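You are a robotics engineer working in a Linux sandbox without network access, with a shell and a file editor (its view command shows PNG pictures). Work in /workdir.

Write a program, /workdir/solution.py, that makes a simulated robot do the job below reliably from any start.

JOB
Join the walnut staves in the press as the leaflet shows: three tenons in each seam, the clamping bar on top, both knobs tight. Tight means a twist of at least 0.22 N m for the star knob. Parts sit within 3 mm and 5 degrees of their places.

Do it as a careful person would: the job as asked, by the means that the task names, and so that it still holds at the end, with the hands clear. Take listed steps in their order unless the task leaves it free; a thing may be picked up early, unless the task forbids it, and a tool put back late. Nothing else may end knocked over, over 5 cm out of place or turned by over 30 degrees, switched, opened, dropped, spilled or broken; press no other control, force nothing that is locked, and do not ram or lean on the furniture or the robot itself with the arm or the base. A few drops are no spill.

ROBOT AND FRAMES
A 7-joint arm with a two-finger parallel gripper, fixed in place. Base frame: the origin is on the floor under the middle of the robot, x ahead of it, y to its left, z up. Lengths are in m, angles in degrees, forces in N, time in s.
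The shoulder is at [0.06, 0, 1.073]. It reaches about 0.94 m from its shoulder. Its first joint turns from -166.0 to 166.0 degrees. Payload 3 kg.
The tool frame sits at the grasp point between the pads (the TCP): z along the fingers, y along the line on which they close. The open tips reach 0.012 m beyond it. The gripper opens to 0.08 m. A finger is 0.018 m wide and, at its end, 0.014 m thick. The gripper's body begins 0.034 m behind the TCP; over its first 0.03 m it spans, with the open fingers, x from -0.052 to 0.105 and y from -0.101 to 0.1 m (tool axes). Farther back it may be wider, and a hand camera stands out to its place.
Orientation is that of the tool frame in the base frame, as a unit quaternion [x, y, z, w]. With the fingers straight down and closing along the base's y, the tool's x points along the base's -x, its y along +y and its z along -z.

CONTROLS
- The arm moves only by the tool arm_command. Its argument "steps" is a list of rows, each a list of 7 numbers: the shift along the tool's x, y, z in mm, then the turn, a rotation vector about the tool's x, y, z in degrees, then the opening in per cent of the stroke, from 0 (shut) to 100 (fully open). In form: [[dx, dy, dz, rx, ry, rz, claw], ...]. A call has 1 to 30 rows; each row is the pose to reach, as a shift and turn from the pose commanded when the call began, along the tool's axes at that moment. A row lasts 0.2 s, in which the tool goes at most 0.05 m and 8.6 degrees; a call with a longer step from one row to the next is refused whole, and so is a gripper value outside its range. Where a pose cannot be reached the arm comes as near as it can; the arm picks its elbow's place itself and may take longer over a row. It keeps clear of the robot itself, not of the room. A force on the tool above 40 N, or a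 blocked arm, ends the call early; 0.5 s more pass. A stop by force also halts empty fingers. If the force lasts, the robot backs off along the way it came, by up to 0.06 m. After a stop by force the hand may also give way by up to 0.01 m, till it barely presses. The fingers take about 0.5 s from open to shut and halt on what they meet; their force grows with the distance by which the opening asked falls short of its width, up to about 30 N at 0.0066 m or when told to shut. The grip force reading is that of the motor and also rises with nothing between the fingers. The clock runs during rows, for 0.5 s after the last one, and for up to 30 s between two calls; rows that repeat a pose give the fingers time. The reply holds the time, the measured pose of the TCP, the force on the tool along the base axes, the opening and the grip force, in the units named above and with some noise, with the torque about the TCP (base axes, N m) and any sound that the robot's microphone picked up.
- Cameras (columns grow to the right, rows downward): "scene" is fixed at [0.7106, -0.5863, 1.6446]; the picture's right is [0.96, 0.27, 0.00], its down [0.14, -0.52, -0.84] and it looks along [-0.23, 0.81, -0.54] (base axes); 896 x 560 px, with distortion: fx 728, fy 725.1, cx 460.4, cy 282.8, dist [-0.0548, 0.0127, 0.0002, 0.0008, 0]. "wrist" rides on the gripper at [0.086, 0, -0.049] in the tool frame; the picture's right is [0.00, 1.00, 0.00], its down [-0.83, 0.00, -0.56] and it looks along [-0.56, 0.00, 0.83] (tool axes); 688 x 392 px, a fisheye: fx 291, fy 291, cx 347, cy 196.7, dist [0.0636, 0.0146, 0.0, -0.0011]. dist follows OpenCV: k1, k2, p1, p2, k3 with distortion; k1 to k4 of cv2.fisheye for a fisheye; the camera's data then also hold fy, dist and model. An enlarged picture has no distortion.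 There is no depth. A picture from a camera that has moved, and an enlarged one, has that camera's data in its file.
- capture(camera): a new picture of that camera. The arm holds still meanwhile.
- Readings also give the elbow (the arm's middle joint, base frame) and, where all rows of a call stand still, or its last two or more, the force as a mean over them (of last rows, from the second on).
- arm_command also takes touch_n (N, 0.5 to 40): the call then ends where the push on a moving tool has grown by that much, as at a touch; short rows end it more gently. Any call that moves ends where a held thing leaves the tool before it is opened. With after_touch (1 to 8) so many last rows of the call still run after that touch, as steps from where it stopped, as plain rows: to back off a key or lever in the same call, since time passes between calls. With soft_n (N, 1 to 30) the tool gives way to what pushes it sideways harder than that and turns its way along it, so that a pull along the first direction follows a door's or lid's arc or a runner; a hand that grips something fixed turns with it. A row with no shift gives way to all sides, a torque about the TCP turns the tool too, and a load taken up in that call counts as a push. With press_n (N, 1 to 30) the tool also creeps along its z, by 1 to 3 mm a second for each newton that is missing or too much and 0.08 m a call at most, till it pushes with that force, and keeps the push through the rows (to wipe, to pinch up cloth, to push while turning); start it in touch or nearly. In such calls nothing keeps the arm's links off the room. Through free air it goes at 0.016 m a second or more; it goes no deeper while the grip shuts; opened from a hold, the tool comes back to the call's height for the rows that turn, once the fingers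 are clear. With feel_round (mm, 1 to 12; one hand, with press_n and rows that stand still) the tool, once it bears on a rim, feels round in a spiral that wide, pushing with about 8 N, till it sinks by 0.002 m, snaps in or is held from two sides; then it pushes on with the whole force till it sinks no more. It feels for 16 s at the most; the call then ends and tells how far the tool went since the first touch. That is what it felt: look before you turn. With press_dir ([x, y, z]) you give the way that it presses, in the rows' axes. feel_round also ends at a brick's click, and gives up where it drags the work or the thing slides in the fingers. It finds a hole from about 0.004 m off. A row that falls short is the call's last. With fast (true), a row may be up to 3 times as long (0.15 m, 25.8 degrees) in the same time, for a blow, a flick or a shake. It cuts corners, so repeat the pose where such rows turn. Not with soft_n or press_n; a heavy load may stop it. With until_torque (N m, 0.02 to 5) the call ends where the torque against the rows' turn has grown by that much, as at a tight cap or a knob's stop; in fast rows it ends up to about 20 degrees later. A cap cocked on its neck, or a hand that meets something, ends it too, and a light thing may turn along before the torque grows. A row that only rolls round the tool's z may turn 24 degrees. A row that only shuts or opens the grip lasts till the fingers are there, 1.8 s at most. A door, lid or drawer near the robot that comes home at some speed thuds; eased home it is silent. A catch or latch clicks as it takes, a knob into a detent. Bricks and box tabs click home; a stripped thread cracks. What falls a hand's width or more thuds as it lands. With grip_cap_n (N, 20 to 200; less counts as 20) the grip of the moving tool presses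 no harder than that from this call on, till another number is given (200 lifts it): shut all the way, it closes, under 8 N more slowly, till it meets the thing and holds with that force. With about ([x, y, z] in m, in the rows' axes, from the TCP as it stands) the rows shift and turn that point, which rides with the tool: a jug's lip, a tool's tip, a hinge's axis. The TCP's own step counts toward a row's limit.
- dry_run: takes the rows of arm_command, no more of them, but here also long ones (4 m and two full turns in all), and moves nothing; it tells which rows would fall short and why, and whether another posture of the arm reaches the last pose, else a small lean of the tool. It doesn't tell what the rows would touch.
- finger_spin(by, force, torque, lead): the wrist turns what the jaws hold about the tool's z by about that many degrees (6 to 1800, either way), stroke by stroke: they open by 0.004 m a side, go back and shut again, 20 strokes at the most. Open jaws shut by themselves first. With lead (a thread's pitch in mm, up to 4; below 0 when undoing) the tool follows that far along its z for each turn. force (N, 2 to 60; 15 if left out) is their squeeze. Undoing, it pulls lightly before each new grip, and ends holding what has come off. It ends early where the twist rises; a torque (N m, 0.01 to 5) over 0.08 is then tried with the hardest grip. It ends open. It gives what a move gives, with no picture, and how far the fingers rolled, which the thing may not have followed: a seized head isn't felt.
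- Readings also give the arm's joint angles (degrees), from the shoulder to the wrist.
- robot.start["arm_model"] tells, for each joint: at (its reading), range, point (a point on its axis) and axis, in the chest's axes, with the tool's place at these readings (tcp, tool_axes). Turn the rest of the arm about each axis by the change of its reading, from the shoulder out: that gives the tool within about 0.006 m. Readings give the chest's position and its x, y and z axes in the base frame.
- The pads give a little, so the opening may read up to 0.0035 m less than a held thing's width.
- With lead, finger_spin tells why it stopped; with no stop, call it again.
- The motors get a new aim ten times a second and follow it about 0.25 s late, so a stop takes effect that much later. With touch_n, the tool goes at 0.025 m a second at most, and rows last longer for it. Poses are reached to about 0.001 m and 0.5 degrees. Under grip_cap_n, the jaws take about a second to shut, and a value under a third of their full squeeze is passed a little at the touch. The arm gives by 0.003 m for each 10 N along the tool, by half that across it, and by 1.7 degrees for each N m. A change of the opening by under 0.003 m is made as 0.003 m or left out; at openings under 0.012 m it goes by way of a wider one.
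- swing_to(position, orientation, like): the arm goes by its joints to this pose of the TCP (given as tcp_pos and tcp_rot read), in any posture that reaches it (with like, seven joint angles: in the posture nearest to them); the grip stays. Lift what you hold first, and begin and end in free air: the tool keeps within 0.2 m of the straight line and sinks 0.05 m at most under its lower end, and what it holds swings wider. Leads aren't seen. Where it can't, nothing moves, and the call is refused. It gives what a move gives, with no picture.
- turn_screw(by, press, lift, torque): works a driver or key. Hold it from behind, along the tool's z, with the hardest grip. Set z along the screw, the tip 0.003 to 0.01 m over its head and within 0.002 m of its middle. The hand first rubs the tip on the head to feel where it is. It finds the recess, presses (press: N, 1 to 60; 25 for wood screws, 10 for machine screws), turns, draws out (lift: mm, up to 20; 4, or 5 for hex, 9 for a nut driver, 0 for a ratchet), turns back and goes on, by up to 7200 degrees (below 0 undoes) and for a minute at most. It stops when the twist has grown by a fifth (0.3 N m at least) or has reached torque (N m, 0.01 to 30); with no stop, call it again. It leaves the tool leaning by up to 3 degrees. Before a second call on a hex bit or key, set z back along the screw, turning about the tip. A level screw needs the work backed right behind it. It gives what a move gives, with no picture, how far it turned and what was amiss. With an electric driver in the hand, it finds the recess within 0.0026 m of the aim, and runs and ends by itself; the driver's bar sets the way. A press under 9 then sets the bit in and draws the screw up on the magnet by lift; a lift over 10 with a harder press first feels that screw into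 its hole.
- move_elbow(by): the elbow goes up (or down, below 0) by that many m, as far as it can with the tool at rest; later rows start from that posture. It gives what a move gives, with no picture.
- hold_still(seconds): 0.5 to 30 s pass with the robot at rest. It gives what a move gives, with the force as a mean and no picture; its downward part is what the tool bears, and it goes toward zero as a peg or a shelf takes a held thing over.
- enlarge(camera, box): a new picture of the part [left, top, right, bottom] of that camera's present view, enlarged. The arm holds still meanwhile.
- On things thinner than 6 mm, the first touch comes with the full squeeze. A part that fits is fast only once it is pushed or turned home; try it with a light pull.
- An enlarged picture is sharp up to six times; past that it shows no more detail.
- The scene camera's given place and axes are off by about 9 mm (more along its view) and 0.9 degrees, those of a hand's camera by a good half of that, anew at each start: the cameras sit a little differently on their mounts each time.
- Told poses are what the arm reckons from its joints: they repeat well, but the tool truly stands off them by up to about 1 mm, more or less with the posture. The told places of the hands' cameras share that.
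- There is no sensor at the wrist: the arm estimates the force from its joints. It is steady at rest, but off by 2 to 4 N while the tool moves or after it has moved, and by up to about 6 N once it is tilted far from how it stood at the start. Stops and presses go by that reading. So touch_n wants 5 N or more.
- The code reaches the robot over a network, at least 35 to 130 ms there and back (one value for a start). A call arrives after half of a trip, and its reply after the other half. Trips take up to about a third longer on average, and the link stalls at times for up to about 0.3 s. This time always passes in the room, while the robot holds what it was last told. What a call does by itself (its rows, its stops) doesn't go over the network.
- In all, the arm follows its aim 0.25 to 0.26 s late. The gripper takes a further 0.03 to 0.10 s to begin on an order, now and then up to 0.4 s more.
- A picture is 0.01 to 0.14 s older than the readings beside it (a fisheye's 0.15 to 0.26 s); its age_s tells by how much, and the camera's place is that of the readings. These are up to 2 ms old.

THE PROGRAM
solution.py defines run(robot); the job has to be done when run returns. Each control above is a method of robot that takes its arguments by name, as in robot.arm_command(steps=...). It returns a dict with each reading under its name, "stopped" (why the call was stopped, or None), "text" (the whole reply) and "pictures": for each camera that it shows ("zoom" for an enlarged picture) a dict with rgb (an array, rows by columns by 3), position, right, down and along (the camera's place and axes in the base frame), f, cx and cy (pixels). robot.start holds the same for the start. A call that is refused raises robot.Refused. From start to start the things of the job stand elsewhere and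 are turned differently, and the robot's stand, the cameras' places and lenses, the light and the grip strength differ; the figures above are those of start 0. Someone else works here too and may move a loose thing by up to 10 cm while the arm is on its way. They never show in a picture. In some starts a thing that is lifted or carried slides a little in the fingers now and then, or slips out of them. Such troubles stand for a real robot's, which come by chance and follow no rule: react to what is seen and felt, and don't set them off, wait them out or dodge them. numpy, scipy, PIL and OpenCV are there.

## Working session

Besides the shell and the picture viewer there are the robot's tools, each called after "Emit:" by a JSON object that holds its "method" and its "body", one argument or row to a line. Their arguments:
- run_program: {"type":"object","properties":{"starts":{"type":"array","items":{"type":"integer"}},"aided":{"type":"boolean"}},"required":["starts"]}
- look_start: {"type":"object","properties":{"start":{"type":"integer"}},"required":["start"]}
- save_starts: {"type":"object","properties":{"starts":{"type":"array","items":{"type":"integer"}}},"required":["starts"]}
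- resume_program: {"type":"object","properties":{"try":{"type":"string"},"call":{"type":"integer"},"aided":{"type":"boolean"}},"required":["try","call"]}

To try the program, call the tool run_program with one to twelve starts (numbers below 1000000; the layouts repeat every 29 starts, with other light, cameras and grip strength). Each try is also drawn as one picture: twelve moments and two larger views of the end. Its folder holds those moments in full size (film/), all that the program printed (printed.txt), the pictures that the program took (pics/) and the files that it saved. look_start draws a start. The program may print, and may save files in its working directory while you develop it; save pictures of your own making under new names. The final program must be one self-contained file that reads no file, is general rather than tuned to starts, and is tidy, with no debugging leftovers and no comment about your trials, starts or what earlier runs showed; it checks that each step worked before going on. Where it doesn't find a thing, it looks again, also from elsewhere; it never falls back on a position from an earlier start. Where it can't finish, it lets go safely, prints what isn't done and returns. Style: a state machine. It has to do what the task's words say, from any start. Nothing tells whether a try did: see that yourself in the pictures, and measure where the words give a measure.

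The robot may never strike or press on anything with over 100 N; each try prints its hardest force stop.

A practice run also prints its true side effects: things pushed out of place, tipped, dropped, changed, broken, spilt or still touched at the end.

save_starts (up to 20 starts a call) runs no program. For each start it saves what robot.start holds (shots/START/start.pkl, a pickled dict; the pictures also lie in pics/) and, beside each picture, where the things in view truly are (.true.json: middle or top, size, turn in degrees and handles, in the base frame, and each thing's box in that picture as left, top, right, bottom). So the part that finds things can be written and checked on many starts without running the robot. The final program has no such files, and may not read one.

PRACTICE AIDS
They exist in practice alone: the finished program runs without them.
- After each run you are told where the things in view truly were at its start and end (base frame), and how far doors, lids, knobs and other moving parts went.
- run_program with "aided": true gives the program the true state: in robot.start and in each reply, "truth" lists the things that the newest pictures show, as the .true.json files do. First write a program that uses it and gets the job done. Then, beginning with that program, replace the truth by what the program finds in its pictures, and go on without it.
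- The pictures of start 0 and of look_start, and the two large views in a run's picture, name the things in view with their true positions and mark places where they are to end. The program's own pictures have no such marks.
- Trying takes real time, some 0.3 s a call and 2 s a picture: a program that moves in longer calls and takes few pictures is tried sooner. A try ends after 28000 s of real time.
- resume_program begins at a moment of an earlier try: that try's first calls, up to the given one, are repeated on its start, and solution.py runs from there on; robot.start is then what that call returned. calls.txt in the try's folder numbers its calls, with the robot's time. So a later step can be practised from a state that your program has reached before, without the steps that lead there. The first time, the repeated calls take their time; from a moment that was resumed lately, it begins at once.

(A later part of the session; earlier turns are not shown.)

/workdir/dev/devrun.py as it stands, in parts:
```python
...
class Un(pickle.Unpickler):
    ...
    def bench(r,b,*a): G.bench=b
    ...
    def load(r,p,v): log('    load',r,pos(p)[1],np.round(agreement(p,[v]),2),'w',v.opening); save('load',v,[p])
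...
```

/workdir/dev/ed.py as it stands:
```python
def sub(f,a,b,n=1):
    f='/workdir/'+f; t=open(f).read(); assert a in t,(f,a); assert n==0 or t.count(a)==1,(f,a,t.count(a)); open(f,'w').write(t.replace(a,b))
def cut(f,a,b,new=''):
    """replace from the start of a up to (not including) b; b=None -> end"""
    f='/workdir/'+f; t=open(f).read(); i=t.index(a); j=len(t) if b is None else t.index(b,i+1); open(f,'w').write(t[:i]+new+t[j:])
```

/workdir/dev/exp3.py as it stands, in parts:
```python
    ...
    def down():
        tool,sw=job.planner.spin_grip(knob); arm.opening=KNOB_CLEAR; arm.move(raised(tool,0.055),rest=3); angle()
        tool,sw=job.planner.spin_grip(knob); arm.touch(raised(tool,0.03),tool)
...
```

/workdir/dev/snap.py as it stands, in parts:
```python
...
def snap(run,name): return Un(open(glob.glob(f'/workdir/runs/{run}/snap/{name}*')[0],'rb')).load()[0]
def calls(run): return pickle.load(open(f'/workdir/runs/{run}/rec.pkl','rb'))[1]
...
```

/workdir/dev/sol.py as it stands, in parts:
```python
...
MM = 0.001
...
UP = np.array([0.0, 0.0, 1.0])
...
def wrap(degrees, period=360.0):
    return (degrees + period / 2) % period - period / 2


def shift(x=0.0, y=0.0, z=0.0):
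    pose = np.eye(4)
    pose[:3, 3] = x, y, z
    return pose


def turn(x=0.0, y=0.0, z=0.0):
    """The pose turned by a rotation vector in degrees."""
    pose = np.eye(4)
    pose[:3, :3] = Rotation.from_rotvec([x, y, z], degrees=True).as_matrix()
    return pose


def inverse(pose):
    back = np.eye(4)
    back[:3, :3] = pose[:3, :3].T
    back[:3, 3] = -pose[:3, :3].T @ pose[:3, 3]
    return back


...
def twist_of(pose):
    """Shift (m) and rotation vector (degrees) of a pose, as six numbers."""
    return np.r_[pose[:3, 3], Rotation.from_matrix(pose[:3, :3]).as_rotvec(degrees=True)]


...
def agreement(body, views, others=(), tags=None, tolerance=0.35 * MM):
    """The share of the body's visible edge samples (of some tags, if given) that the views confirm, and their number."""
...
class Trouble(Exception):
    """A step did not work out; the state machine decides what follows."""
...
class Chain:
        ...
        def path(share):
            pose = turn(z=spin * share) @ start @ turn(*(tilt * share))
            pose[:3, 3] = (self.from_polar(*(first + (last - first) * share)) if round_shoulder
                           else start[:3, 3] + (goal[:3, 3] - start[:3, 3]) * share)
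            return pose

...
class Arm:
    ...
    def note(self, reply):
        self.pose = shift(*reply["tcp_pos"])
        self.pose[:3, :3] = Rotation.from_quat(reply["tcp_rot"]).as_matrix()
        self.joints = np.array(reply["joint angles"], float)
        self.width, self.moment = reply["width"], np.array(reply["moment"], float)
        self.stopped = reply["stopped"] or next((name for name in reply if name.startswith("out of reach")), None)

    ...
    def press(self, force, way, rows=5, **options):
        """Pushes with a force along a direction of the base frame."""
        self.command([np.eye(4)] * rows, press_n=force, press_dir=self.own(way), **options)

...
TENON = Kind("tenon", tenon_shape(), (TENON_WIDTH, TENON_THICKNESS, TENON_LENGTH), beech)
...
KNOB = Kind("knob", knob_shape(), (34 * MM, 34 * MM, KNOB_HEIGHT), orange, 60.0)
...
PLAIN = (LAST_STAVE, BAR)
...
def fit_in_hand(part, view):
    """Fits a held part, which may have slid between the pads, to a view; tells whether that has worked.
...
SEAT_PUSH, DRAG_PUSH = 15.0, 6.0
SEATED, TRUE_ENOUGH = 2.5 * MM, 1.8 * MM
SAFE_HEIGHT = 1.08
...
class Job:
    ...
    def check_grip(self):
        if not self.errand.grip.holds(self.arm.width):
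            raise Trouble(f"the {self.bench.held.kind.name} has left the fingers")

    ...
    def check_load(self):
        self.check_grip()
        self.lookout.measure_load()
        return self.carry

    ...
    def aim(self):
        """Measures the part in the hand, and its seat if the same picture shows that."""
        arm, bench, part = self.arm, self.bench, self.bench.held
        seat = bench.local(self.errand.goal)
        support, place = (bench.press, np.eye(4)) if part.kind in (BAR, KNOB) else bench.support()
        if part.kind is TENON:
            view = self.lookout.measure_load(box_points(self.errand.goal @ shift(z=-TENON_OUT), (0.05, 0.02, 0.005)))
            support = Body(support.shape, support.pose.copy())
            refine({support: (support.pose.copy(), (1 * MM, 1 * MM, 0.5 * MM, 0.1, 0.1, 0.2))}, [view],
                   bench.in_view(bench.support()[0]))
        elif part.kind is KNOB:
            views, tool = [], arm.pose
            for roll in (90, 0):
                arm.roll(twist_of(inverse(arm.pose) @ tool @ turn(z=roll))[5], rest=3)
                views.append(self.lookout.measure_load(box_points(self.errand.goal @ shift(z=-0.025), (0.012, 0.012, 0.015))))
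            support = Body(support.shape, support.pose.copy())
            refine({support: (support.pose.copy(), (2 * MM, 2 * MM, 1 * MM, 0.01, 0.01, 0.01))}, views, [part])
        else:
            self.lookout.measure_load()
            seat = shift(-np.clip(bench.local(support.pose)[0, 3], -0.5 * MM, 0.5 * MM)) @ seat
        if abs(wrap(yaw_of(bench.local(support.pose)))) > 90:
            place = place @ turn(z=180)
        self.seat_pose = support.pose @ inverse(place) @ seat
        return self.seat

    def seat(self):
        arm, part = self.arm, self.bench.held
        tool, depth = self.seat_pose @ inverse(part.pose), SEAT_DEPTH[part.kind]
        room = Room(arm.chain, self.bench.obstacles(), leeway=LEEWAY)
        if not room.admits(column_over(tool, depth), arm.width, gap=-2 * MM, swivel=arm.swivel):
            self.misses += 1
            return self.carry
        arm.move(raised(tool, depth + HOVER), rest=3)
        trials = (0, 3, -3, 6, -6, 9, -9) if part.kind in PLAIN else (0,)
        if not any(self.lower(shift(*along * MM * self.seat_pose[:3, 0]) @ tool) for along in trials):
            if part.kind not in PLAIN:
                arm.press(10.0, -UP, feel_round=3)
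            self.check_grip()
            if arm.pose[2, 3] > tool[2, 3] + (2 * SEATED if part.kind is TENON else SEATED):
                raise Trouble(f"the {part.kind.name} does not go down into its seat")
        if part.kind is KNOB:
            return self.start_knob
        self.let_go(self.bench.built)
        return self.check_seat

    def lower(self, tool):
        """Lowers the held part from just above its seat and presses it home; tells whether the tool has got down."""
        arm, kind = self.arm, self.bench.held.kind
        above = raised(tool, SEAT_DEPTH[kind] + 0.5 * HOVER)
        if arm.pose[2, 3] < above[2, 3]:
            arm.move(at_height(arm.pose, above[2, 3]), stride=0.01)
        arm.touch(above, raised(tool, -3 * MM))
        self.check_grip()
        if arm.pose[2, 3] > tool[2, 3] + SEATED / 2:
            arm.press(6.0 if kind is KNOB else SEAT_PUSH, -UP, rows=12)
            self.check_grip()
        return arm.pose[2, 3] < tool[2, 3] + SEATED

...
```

```bash
cd /workdir; for s in 153 155 156; do echo == $s; python3 - $s <<'E'
import sys,re
L=[l.split() for l in open(f'/workdir/runs/031_start{sys.argv[1]}/calls.txt')]
L=[l for l in L if l and l[0].isdigit()]
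s=''.join('E' if l[3]=='enlarge' else 'a' if l[3]=='arm_command' else l[3][0].upper() for l in L)
for m in re.finditer('a{16,}',s):
    a,b=m.span(); print(a+1,b,s[max(0,a-12):b+20],[float(L[i][1])-float(L[i-1][1]) and round(float(L[i][1])-float(L[i-1][1]),1) for i in range(a,b)])
E
done; ls runs/031_start155/pics | head -5;  ls runs/031_start155/pics | wc -l
```

```text
== 153
393 414 aaEaaaEaaSaEaaaaaaaaaaaaaaaaaaaaaaEaaEaaaaaEaaEaaEaaaE [2.8, 2.1, 3.0, 1.2, 1.9, 3.0, 0.9, 2.1, 3.0, 1.1, 2.4, 3.0, 1.0, 2.4, 2.9, 1.2, 2.5, 3.0, 0.9, 2.6, 3.0, 2.8]
== 155
383 404 aEaaaEaaSSaEaaaaaaaaaaaaaaaaaaaaaaEaaEaaaaEaaEaaEaaEaa [2.7, 2.2, 2.9, 1.2, 2.7, 2.9, 1.2, 2.2, 3.0, 1.0, 2.4, 3.0, 1.0, 2.4, 2.9, 1.0, 2.7, 2.9, 1.0, 2.6, 2.9, 2.8]
507 522 aaaaEaFaaaaEaaaaaaaaaaaaaaaaEaFaaaaEaFaaaaEaaaaa [4.3, 1.1, 1.2, 1.1, 1.2, 1.4, 1.2, 1.1, 1.2, 1.2, 1.1, 1.2, 1.6, 2.0, 2.7, 1.4]
553 568 aaaaaaaaaaaEaaaaaaaaaaaaaaaaEaFaaaaEaFaaaaEaaaaa [4.1, 1.2, 1.1, 1.2, 1.2, 1.3, 1.2, 1.2, 1.1, 1.2, 1.1, 1.2, 1.2, 1.9, 1.6, 1.4]
584 601 aaaaEaFaaaaEaaaaaaaaaaaaaaaaaaEaaaaaaaaaaaaaaaaaaa [4.2, 1.1, 1.2, 1.1, 1.2, 1.4, 1.1, 1.2, 1.2, 1.1, 1.2, 1.2, 1.3, 1.2, 2.0, 1.9, 2.8, 1.4]
603 625 aaaaaaaaaaaEaaaaaaaaaaaaaaaaaaaaaaaSa [4.1, 1.2, 1.2, 1.1, 1.2, 1.4, 1.1, 1.2, 1.2, 1.1, 1.2, 1.1, 1.2, 1.2, 1.1, 1.2, 1.2, 1.1, 1.2, 1.2, 1.1, 2.0, 2.6]
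== 156
519 540 aaEaaaEaaSaEaaaaaaaaaaaaaaaaaaaaaaEaaEaaaaEaaEaaEaaEaS [2.8, 2.2, 2.9, 1.2, 2.3, 2.9, 1.0, 1.9, 3.0, 1.3, 2.3, 3.0, 0.9, 2.4, 2.9, 1.2, 2.5, 2.9, 1.2, 2.8, 3.0, 2.7]
667 685 aSSaEaFaaaaEaaaaaaaaaaaaaaaaaaaEaFaaaSSaEaFaaaaEaaa [4.3, 1.2, 1.1, 1.2, 1.1, 1.4, 1.1, 1.2, 1.2, 1.1, 1.1, 1.2, 1.1, 1.3, 1.2, 2.0, 1.9, 2.8, 1.4]
703 718 aSSaEaFaaaaEaaaaaaaaaaaaaaaaEaaaaaaaaaaaaa [4.1, 1.1, 1.2, 1.1, 1.2, 1.5, 1.2, 1.1, 1.2, 1.1, 1.2, 1.1, 1.2, 1.9, 2.8, 1.4]
000_scene.json
000_scene.png
000_wrist.json
000_wrist.png
002_zoom.json
252
```

```bash
cd /workdir; ls runs/031_start155/pics | grep png | sed -n '84,104p' | tr '\n' ' '; python3 - <<'E'
import glob,json,numpy as np
for s,c in ((153,392),(155,382),(156,518)):
    L=[l.split() for l in open(f'/workdir/runs/031_start{s}/calls.txt')]
    L=[l for l in L if l and l[0].isdigit()]
    E=[int(l[0]) for l in L if l[3]=='enlarge']
    F=sorted(glob.glob(f'/workdir/runs/031_start{s}/pics/*_zoom.json'))
    k=E.index(c); print(s,len(E),len(F))
    for j in range(k-1,k+4):
        d=json.load(open(F[j])); print('  ',E[j],F[j][-13:],np.round(d['position'],4),np.round(d['along'],3))
E
```

```text
389_zoom.png 392_zoom.png 396_zoom.png 399_zoom.png 402_zoom.png 405_zoom.png 412_zoom.png 415_zoom.png 418_zoom.png 422_zoom.png 428_zoom.png 452_zoom.png 456_zoom.png 461_zoom.png 464_zoom.png 467_zoom.png 470_zoom.png 473_zoom.png 476_zoom.png 480_zoom.png 484_zoom.png 153 120 120
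   387 433_zoom.json [0.2485 0.7801 0.8587] [-0.281 -0.484 -0.829]
   392 439_zoom.json [0.5216 0.4133 1.0511] [-0.391  0.394 -0.832]
   415 463_zoom.json [0.5181 0.4187 1.0609] [-0.387  0.389 -0.836]
   418 466_zoom.json [0.5247 0.4125 1.0476] [-0.422  0.414 -0.807]
   424 472_zoom.json [0.5238 0.4107 1.093 ] [-0.416  0.426 -0.803]
155 124 124
   376 422_zoom.json [0.7021 0.4276 0.8583] [-0.569 -0.05  -0.821]
   382 428_zoom.json [ 0.6601 -0.0278  1.0504] [-0.003  0.568 -0.823]
   405 452_zoom.json [ 0.6613 -0.0189  1.0585] [-0.006  0.568 -0.823]
   408 456_zoom.json [ 0.6616 -0.0276  1.0497] [-0.015  0.567 -0.824]
   413 461_zoom.json [ 0.6615 -0.0286  1.1019] [-0.008  0.567 -0.823]
156 154 154
   513 563_zoom.json [0.2054 0.8151 0.8588] [-0.419 -0.366 -0.831]
   518 569_zoom.json [0.4877 0.5211 1.0509] [-0.397  0.398 -0.827]
   541 592_zoom.json [0.4842 0.5271 1.0581] [-0.396  0.395 -0.829]
   544 596_zoom.json [0.4909 0.5183 1.0441] [-0.447  0.445 -0.776]
   549 601_zoom.json [0.4913 0.5195 1.0946] [-0.445  0.437 -0.782]
```

```bash
cd /workdir; python3 - <<'E'
import cv2,numpy as np
R=[]
for s,fs in ((155,(428,452,456)),(153,(439,463,466)),(156,(569,592,596))):
    R.append(np.hstack([cv2.resize(cv2.imread(f'runs/031_start{s}/pics/{f}_zoom.png'),(500,500)) for f in fs]))
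cv2.imwrite('view/a.png',np.vstack(R))
E
```

```text
(no output)
```

View /workdir/view/a.png

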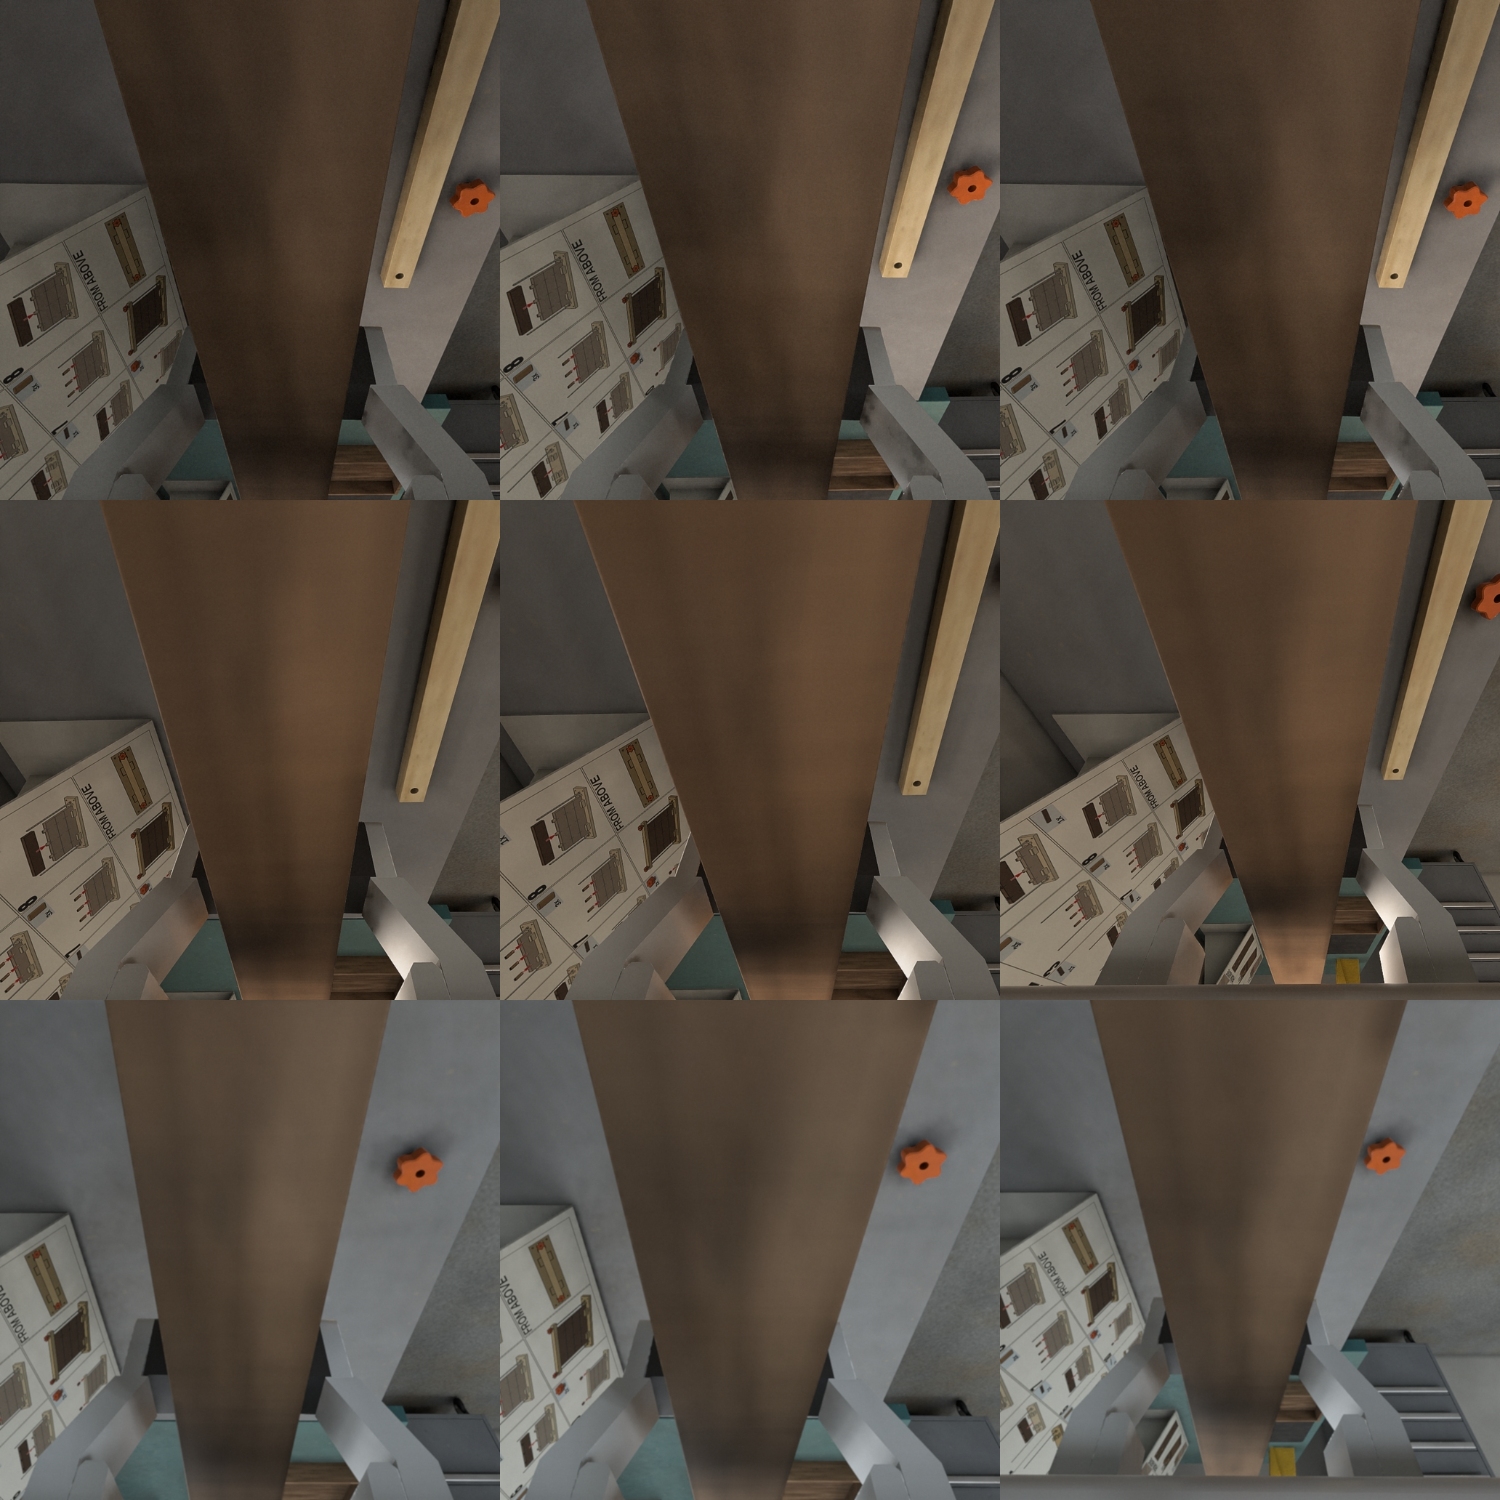

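```bash
cd /workdir; grep -n "def fit_in_hand" -A32 src/60_bench.py; cat > /tmp/lat.py <<'E'
import sys,glob,re,os,collections
sys.path.insert(0,'/workdir/dev')
from snap import *
R=collections.defaultdict(list)
for d in sorted(glob.glob('/workdir/runs/02[7-9]_*/rec.pkl')+glob.glob('/workdir/runs/03[03]_*/rec.pkl')):
    run=d.split('/')[-2]; C=calls(run)
    S=sorted((int(os.path.basename(f).split('_')[0]),os.path.basename(f).split('_',1)[1][:-4]) for f in glob.glob(f'/workdir/runs/{run}/snap/*'))
    for (n,s),(n2,s2) in zip(S,S[1:]):
        if s=='seat' and s2=='check_seat':
            try: job=snap(run,f'{n}_seat')
            except Exception as e: continue
            part=job.bench.held; tool=job.seat_pose@inverse(part.pose)
            def pose(c):
                a=Arm.__new__(Arm); a.note(c); return a.pose
            hov=twist_of(inverse(tool)@pose(C[n][2])); end=C[n2-3][2]; fin=twist_of(inverse(tool)@pose(end))
            F=np.array(end['force'])@tool[:3,:3]
            nominal=part.pose@job.errand.grip.hold   # tool frame: measured vs nominal
            dy=twist_of(nominal)
            R[part.kind.name].append([n2-n,dy[1]*1e3,dy[3],dy[5],hov[1]*1e3,hov[3],hov[5],fin[1]*1e3,fin[3],fin[5],F[1]])
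np.set_printoptions(precision=2,suppress=True,linewidth=200)
print('n calls | inhand y rx rz | hover y rx rz | final y rx rz | Fy')
for k,v in R.items():
    v=np.array(v); print(k,len(v),'\n  mean',v.mean(0),'\n  sd  ',v.std(0), 'calls',collections.Counter(v[:,0]))
pickle.dump(dict(R),open('/tmp/lat.pkl','wb'))
E
python3 /tmp/lat.py
```

```text
102:def fit_in_hand(part, view):
103-    """Fits a held part, which may have slid between the pads, to a view; tells whether that has worked.
104-
105-    Where the view shows neither an end nor a mortise of a long part, the grip is taken to be where it was along it.
106-    """
107-    before, trials = part.pose, []
108-    rocking = 7.0 if part.kind is KNOB else 0.3
109-    for slide in itertools.product((0, 6, -6, 12, -12), (0, 4, 8, -4), (0, 8, -8, 16, -16, 24, -24)):
110-        part.pose = shift(slide[0] * MM, 0, slide[1] * MM) @ turn(y=slide[2]) @ before
111-        search(part, [view], in_own_axes((2 * MM, 0.3 * MM, 1.5 * MM, rocking, 2.5, rocking), part.pose))
112-        refine({part: (part.pose.copy(), in_own_axes(IN_HAND, part.pose))}, [view])
113-        if part.kind.is_long and agreement(part, [view], tags=["end", "mortise"])[1] < 8:
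114-            part.pose = part.pose @ shift(inverse(part.pose)[0, 3] - inverse(before)[0, 3])
115-        trials.append((evidence(part, view) - 0.03 * np.linalg.norm((part.pose - before)[:3, 3]) / MM, part.pose))
116-    part.pose = max(trials, key=lambda trial: trial[0])[1]
117-    if agreement(part, [view])[0] > 0.75:
118-        return True
119-    part.pose = before
120-    return False
121-
122-
123-def quality_of(part, views, others, tolerance=0.6 * MM):
124-    """How well the views confirm a part's pose, from 0 to 1. Its ends have to be confirmed as well."""
125-    share, count = agreement(part, views, others, tolerance=tolerance)
126-    end_share, end_count = agreement(part, views, others, ["end"], 1.5 * tolerance)
127-    return min(share * min(1.0, count / (0.15 * len(part.shape.point))), end_share + 0.2 if end_count > 3 else 1.0)
128-
129-
130-def colour_share(part, views, others):
131-    """How much of what the views show at a part's place has the colour of its material."""
132-    size = np.array([part.kind.length, part.kind.width, part.kind.height])
133-    points = np.vstack([box_points(part.middle(), size * inset) for inset in (0.2, 0.35)])
134-    shares = np.concatenate([sample(colour_image(view, part.kind.material), view.pixels(points[None]))[0, view.sees(points, others)]
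n calls | inhand y rx rz | hover y rx rz | final y rx rz | Fy
first outer stave 41 
  mean [ 4.39 -0.18  0.29  0.04  0.2  -0.01  0.03 -0.22  0.17  0.01  0.94] 
  sd   [0.76 0.2  0.49 0.1  0.45 0.14 0.21 0.7  0.35 0.11 1.73] calls Counter({np.float64(4.0): 32, np.float64(6.0): 7, np.float64(5.0): 2})
tenon 359 
  mean [ 4.24 -0.1  -0.11  0.01 -0.04  0.01 -0.02  0.03 -0.02 -0.01 -0.16] 
  sd   [0.46 0.15 0.43 0.26 0.45 0.19 0.19 0.65 0.22 0.18 2.03] calls Counter({np.float64(4.0): 280, np.float64(5.0): 73, np.float64(6.0): 6})
inner stave 81 
  mean [ 4.07 -0.13  0.06  0.04  0.08  0.   -0.02 -0.32  0.07  0.02  0.91] 
  sd   [0.31 0.19 0.45 0.1  0.47 0.21 0.15 0.46 0.23 0.15 1.1 ] calls Counter({np.float64(4.0): 76, np.float64(5.0): 4, np.float64(6.0): 1})
last outer stave 32 
  mean [ 4.28 -0.09  0.01 -0.01  0.02 -0.    0.01 -0.38  0.09  0.01  0.5 ] 
  sd   [0.76 0.17 0.34 0.1  0.37 0.2  0.17 0.31 0.17 0.16 0.86] calls Counter({np.float64(4.0): 26, np.float64(5.0): 5, np.float64(8.0): 1})
bar 23 
  mean [ 4.   -0.16 -0.01  0.09  0.14 -0.01 -0.01 -0.15  0.05 -0.02  0.38] 
  sd   [0.   0.17 0.41 0.14 0.54 0.16 0.19 0.51 0.13 0.19 1.  ] calls Counter({np.float64(4.0): 23})
```

```bash
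cd /workdir; python3 - <<'E'
import pickle,numpy as np
np.set_printoptions(precision=2,suppress=True,linewidth=200)
R=pickle.load(open('/tmp/lat.pkl','rb'))
for k in ('first outer stave','inner stave','last outer stave','bar'):
    v=np.array(R[k]); A=np.column_stack([np.ones(len(v)),v[:,1],v[:,2],v[:,4],v[:,5]])
    for name,y in (('fin y',v[:,7]),('fin rx',v[:,8]),('Fy',v[:,10])):
        c,*_=np.linalg.lstsq(A,y,rcond=None); r=y-A@c; se=np.sqrt(np.diag(np.linalg.inv(A.T@A))*r.var())
        print(k,name,'const,inhand y,inhand rx,hover y,hover rx',c,'+-',se,'res',r.std().round(2))
v=np.array(R['last outer stave']); print(v[v[:,0]>4])
v=np.array(R['inner stave']); print(v[v[:,0]>4])
E
grep -n "IN_HAND" src/*.py
```

```text
first outer stave fin y const,inhand y,inhand rx,hover y,hover rx [-0.03 -0.45 -0.68 -0.32  0.71] +- [0.12 0.65 0.31 0.25 0.63] res 0.57
first outer stave fin rx const,inhand y,inhand rx,hover y,hover rx [ 0.14 -0.28  0.06 -0.17 -0.11] +- [0.07 0.39 0.18 0.15 0.38] res 0.34
first outer stave Fy const,inhand y,inhand rx,hover y,hover rx [ 1.52  3.29  0.63 -0.78  2.07] +- [0.34 1.82 0.86 0.7  1.77] res 1.59
inner stave fin y const,inhand y,inhand rx,hover y,hover rx [-0.22  0.43 -0.4  -0.16 -0.07] +- [0.05 0.27 0.14 0.11 0.19] res 0.37
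inner stave fin rx const,inhand y,inhand rx,hover y,hover rx [ 0.05 -0.21 -0.08  0.   -0.41] +- [0.03 0.16 0.08 0.06 0.11] res 0.21
inner stave Fy const,inhand y,inhand rx,hover y,hover rx [0.96 0.75 0.75 0.04 0.14] +- [0.15 0.8  0.4  0.31 0.56] res 1.06
last outer stave fin y const,inhand y,inhand rx,hover y,hover rx [-0.31  0.64  0.21 -0.42 -0.06] +- [0.06 0.31 0.16 0.14 0.24] res 0.27
last outer stave fin rx const,inhand y,inhand rx,hover y,hover rx [ 0.1   0.16  0.21  0.07 -0.22] +- [0.03 0.17 0.09 0.08 0.13] res 0.15
last outer stave Fy const,inhand y,inhand rx,hover y,hover rx [ 0.41 -0.95 -0.86  0.55 -0.52] +- [0.17 0.94 0.49 0.43 0.74] res 0.81
bar fin y const,inhand y,inhand rx,hover y,hover rx [ 0.17  1.4   0.68 -0.69 -0.3 ] +- [0.13 0.54 0.27 0.19 0.5 ] res 0.38
bar fin rx const,inhand y,inhand rx,hover y,hover rx [-0.02 -0.38 -0.11  0.08 -0.33] +- [0.04 0.15 0.08 0.05 0.14] res 0.11
bar Fy const,inhand y,inhand rx,hover y,hover rx [-0.13 -2.59 -1.63  0.52 -1.15] +- [0.28 1.2  0.59 0.42 1.11] res 0.84
[[ 5.   -0.29  0.23  0.01 -0.13  0.46  0.05 -0.37  0.22  0.13 -0.03]
 [ 5.   -0.21 -0.08 -0.01  0.76  0.11  0.05 -0.72 -0.05  0.05  1.51]
 [ 5.   -0.24 -0.08  0.1  -0.26 -0.31 -0.08 -0.28  0.14  0.18  2.38]
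 [ 5.   -0.16 -0.74 -0.03 -0.27 -0.2  -0.17 -0.57  0.01  0.13  1.21]
 [ 5.   -0.35 -0.02  0.04  0.57  0.26  0.08 -1.06  0.26  0.08  1.17]
 [ 8.   -0.1   0.61  0.08 -0.04  0.05  0.37 -0.63  0.22 -0.25  1.85]]
[[ 6.    0.5  -1.92 -0.15 -1.   -0.34 -0.03  2.57  1.28  0.11 -1.81]
 [ 5.   -0.41  0.77 -0.04  0.09 -0.04 -0.31 -1.16  0.31  0.2   2.15]
 [ 5.   -0.43  0.48  0.09 -0.12  0.    0.13 -0.7   0.12  0.13  2.86]
 [ 5.   -0.11 -0.28  0.01 -0.25 -0.21 -0.   -0.79 -0.21 -0.    4.66]
 [ 5.   -0.46  0.79  0.17  0.57  0.14 -0.22 -0.56  0.33 -0.06  2.3 ]]
src/60_bench.py:72:IN_HAND = (5 * MM, 0.5 * MM, 3 * MM, 1.0, 2.0, 1.0)
src/60_bench.py:112:        refine({part: (part.pose.copy(), in_own_axes(IN_HAND, part.pose))}, [view])
```

```bash
cd /workdir; python3 - <<'E'
import pickle,numpy as np
np.set_printoptions(precision=2,suppress=True,linewidth=200)
R=pickle.load(open('/tmp/lat.pkl','rb'))
for k in ('tenon',):
    v=np.array(R[k]); v=v[(abs(v[:,2])<2)&(v[:,0]<6)]; A=np.column_stack([np.ones(len(v)),v[:,1],v[:,2],v[:,4],v[:,5]])
    for name,y in (('fin y',v[:,7]),('fin rx',v[:,8]),('Fy',v[:,10])):
        c,*_=np.linalg.lstsq(A,y,rcond=None); r=y-A@c; se=np.sqrt(np.diag(np.linalg.inv(A.T@A))*r.var())
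        print(k,name,'const,inhand y,inhand rx,hover y,hover rx',c,'+-',se,'res',r.std().round(2))
    v=np.array(R[k]); print(np.percentile(v[:,1:4],[0,1,5,50,95,99,100],axis=0))
    for lo,hi in ((0,.3),(.3,.6),(.6,.9),(.9,3)):
        m=(abs(v[:,4])>=lo)&(abs(v[:,4])<hi); print('hover',lo,m.sum(),(v[m,0]>4).mean())
E
sed -n '1,122p' src/60_bench.py
```

```text
tenon fin y const,inhand y,inhand rx,hover y,hover rx [ 0.02 -0.07  0.2  -0.44  0.09] +- [0.04 0.24 0.09 0.08 0.17] res 0.61
tenon fin rx const,inhand y,inhand rx,hover y,hover rx [-0.01 -0.01  0.01  0.01 -0.28] +- [0.01 0.08 0.03 0.03 0.05] res 0.2
tenon Fy const,inhand y,inhand rx,hover y,hover rx [-0.18 -0.07 -0.68  0.71 -0.73] +- [0.13 0.78 0.3  0.26 0.55] res 1.99
[[-0.47 -0.97 -0.75]
 [-0.46 -0.9  -0.67]
 [-0.33 -0.74 -0.43]
 [-0.08 -0.12  0.01]
 [ 0.14  0.55  0.43]
 [ 0.2   0.69  0.61]
 [ 0.21  0.76  0.7 ]]
hover 0 173 0.24855491329479767
hover 0.3 117 0.20512820512820512
hover 0.6 58 0.1724137931034483
hover 0.9 11 0.18181818181818182
# ---------------------------------------------------------------- the bench and what is on it


class Kind:
    """A sort of part: its shape, size, colour, and the turn about its upright after which it looks the same."""

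    def __init__(self, name, shape, size, material, period=180.0):
        self.name, self.shape, self.material, self.period = name, shape, material, period
        self.length, self.width, self.height = size
        self.is_long = self.length > 4 * self.width
        self.centre = shift(z=-self.height / 2)
        self.turned_over = self.centre @ turn(y=180) @ inverse(self.centre)


STAVE_SIZE = (STAVE_LENGTH, STAVE_THICKNESS, STAVE_HEIGHT)
FIRST_STAVE = Kind("first outer stave", stave_shape(above=True, below=False), STAVE_SIZE, walnut)
INNER_STAVE = Kind("inner stave", stave_shape(above=True, below=True), STAVE_SIZE, walnut)
LAST_STAVE = Kind("last outer stave", stave_shape(above=False, below=True), STAVE_SIZE, walnut)
MORTISED_STAVE = Kind("stave with mortises", FIRST_STAVE.shape, STAVE_SIZE, walnut)
TENON = Kind("tenon", tenon_shape(), (TENON_WIDTH, TENON_THICKNESS, TENON_LENGTH), beech)
BAR = Kind("bar", bar_shape(), (BAR_LENGTH, BAR_WIDTH, BAR_HEIGHT), maple)
KNOB = Kind("knob", knob_shape(), (34 * MM, 34 * MM, KNOB_HEIGHT), orange, 60.0)
RACK = Kind("rack", rack_shape(), (RACK_LENGTH, RACK_WIDTH, RACK_HEIGHT), maple)
STAVES = (FIRST_STAVE, INNER_STAVE, LAST_STAVE, MORTISED_STAVE)
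PLAIN = (LAST_STAVE, BAR)
REVERSIBLE = (INNER_STAVE, TENON, BAR)

# The bench and its surroundings in the press's frame, whose y points away from the robot.
BENCH_LOW, BENCH_HIGH = np.array([-0.6, -0.25]), np.array([0.6, 0.385])
SURROUNDINGS = np.array([((-1.5, -0.27, -0.5), (0.62, 0.6, -PRESS_HEIGHT)),    # the top
                         ((-1.5, -0.27, -0.5), (-0.68, 0.6, 0.05)),            # things on the next bench
                         ((-1.5, 0.35, -0.5), (1.5, 0.6, 1.5)),                # the wall and the window
                         ((0.65, -0.03, -0.5), (1.2, 0.6, 1.0))])              # the extractor
LEAFLET_LINE = shift(0, 0.165, -PRESS_HEIGHT) @ turn(x=LEAFLET_RISE)


class Part(Body):
    """A part of some kind. One that has fallen may lie in any way, and keeps the views in which it was found."""

    def __init__(self, kind, pose, sightings=()):
        super().__init__(kind.shape, pose)
        self.kind, self.sightings = kind, sightings

    def become(self, kind):
        self.kind, self.shape = kind, kind.shape

    def middle(self):
        return self.pose @ self.kind.centre

    def outline(self, margin=0.0):
        return box_points(self.middle(), np.array([self.kind.length, self.kind.width, self.kind.height]) / 2 + margin)


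def resting(kind, pose):
    """A part's pose, raised or lowered till it touches the bench."""
    return raised(pose, TABLE - apply(pose, kind.shape.point)[:, 2].min())


def right_way_up(kind, pose):
    """Of two poses that are the same for a reversible part, the more upright one."""
    return pose @ kind.turned_over if kind in REVERSIBLE and lean_of(pose) > 90 else pose


def obstacle(pose, boxes):
    """A body that is only kept clear of."""
    shape = Shape()
    shape.bulk = np.array(boxes)
    return Body(shape, pose)


STANDING = (20 * MM, 20 * MM, 0.4 * MM, 0.08, 0.08, 10.0)
IN_HAND = (5 * MM, 0.5 * MM, 3 * MM, 1.0, 2.0, 1.0)
GOOD_FIT, SURE_FIT = 0.55, 0.68
SPOT_HEIGHT = 5 * MM


def fit_standing(part, views, others, doubt=4 * MM, tolerance=0.6 * MM):
    """Fits a part that stands on a level surface to the views; tells how well it then agrees with them."""
    turning = min(math.degrees(doubt / part.shape.radius), part.kind.period / 4)
    search(part, views, (doubt, doubt, 0, 0, 0, turning), others)
    if part.kind.is_long:
        refine({part: (part.pose.copy(), STANDING)}, views, others, reaches=(2 * MM,))
        search(part, views, (3 * doubt, 0, 0, 0, 0, 0), others)
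    refine({part: (part.pose.copy(), STANDING)}, views, others)
    return quality_of(part, views, others, tolerance)


def fit_freely(part, views, others):
    """Fits a part that may lie in any way to the views. One that nearly lies on a face does so, if they allow it."""
    turning = math.degrees(1 * MM / part.shape.radius)
    search(part, views, (1 * MM,) * 3 + (turning,) * 3, others)
    refine({part: (part.pose.copy(), (3 * MM,) * 3 + (5.0,) * 3)}, views, others)
    axis = max(np.vstack([part.pose.T[:3, :3], -part.pose.T[:3, :3]]), key=lambda axis: axis[2])
    if axis[2] > 0.95:
        middle = shift(*part.middle()[:3, 3])
        level = Part(part.kind, middle @ turn(*np.degrees(np.cross(axis, UP))) @ inverse(middle) @ part.pose)
        refine({level: (level.pose.copy(), in_own_axes((3 * MM,) * 3 + (0.08, 0.08, 5.0), level.pose))}, views, others)
        if quality_of(level, views, others) > quality_of(part, views, others) - 0.05:
            part.pose = level.pose


def fit_in_hand(part, view):
    """Fits a held part, which may have slid between the pads, to a view; tells whether that has worked.

    Where the view shows neither an end nor a mortise of a long part, the grip is taken to be where it was along it.
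    """
    before, trials = part.pose, []
    rocking = 7.0 if part.kind is KNOB else 0.3
    for slide in itertools.product((0, 6, -6, 12, -12), (0, 4, 8, -4), (0, 8, -8, 16, -16, 24, -24)):
        part.pose = shift(slide[0] * MM, 0, slide[1] * MM) @ turn(y=slide[2]) @ before
        search(part, [view], in_own_axes((2 * MM, 0.3 * MM, 1.5 * MM, rocking, 2.5, rocking), part.pose))
        refine({part: (part.pose.copy(), in_own_axes(IN_HAND, part.pose))}, [view])
        if part.kind.is_long and agreement(part, [view], tags=["end", "mortise"])[1] < 8:
            part.pose = part.pose @ shift(inverse(part.pose)[0, 3] - inverse(before)[0, 3])
        trials.append((evidence(part, view) - 0.03 * np.linalg.norm((part.pose - before)[:3, 3]) / MM, part.pose))
    part.pose = max(trials, key=lambda trial: trial[0])[1]
    if agreement(part, [view])[0] > 0.75:
        return True
    part.pose = before
    return False
```

```bash
cd /workdir; cat > /tmp/e3.py <<'E'
from ed import *
A='src/40_arm.py'; J='src/80_job.py'; P='src/70_plan.py'; B='src/60_bench.py'
cut(B,"def fit_in_hand(part, view):","    before, trials = part.pose, []",'''def fit_in_hand(part, view):
    """Fits a held part, which may have slid between the pads, to a view; keeps its pose if the view tells nothing.

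    A long part lies flat against the pads. Where the view shows neither an end nor a mortise of it, the grip is
    taken to be where it was along it.
    """
''')
sub(B,'''    if agreement(part, [view])[0] > 0.75:
        return True
    part.pose = before
    return False
''','''    if agreement(part, [view])[0] < 0.75:
        part.pose = before
    if part.kind.is_long:
        part.pose = part.pose @ turn(x=wrap(math.degrees(math.atan2(part.pose[1, 2], part.pose[1, 1])), 90))
''')
cut(J,"        trials = (0, 3, -3, 6, -6, 9, -9)","        if part.kind is KNOB:\n            return self.start_knob",'''        for along in (0, 3, -3, 6, -6, 9, -9) if part.kind in PLAIN else (0,):
            self.lower(shift(*along * MM * self.seat_pose[:3, 0]) @ tool)
            if arm.pose[2, 3] < tool[2, 3] + depth - ENTERED:
                break
        if arm.pose[2, 3] > tool[2, 3] + SEATED and part.kind not in PLAIN:
            arm.press(10.0, -UP, feel_round=3)
            self.check_grip()
        if arm.pose[2, 3] > tool[2, 3] + (2 * SEATED if part.kind is TENON else SEATED):
            raise Trouble(f"the {part.kind.name} does not go down into its seat")
''')
sub(J,'''presses it home; tells whether the tool has got down."""''','''presses it home."""''')
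sub(J,'''            self.check_grip()
        return arm.pose[2, 3] < tool[2, 3] + SEATED
''','''            self.check_grip()
''')
sub(J,"SEATED, TRUE_ENOUGH = 2.5 * MM, 1.8 * MM","ENTERED, SEATED, TRUE_ENOUGH = 4 * MM, 2.5 * MM, 1.8 * MM")
sub(J,'''    def seat(self):
''','''    def seat(self):
        """A plain part may have slid along the fingers unseen, so it is tried a little to either side as well."""
''')
E
PYTHONPATH=dev python3 /tmp/e3.py; ./build.sh; grep -n "fit_in_hand" src/*.py; python3 - <<'E'
import sys; sys.path.insert(0,'/workdir/dev')
from sol import *
for base in (turn(y=180),turn(x=180),turn(y=150)@turn(x=90),turn(x=-90)):
    p=base@turn(x=1.3); q=p@turn(x=wrap(math.degrees(math.atan2(p[1, 2], p[1, 1])), 90)); print(np.abs(q-base).max().round(6))
E
cp dev/stub.py solution.py; cat dev/drops.json
```

```text
src/60_bench.py:102:def fit_in_hand(part, view):
src/75_look.py:253:        fit_in_hand(part, view)
0.0
0.0
0.0
0.0
{}
```

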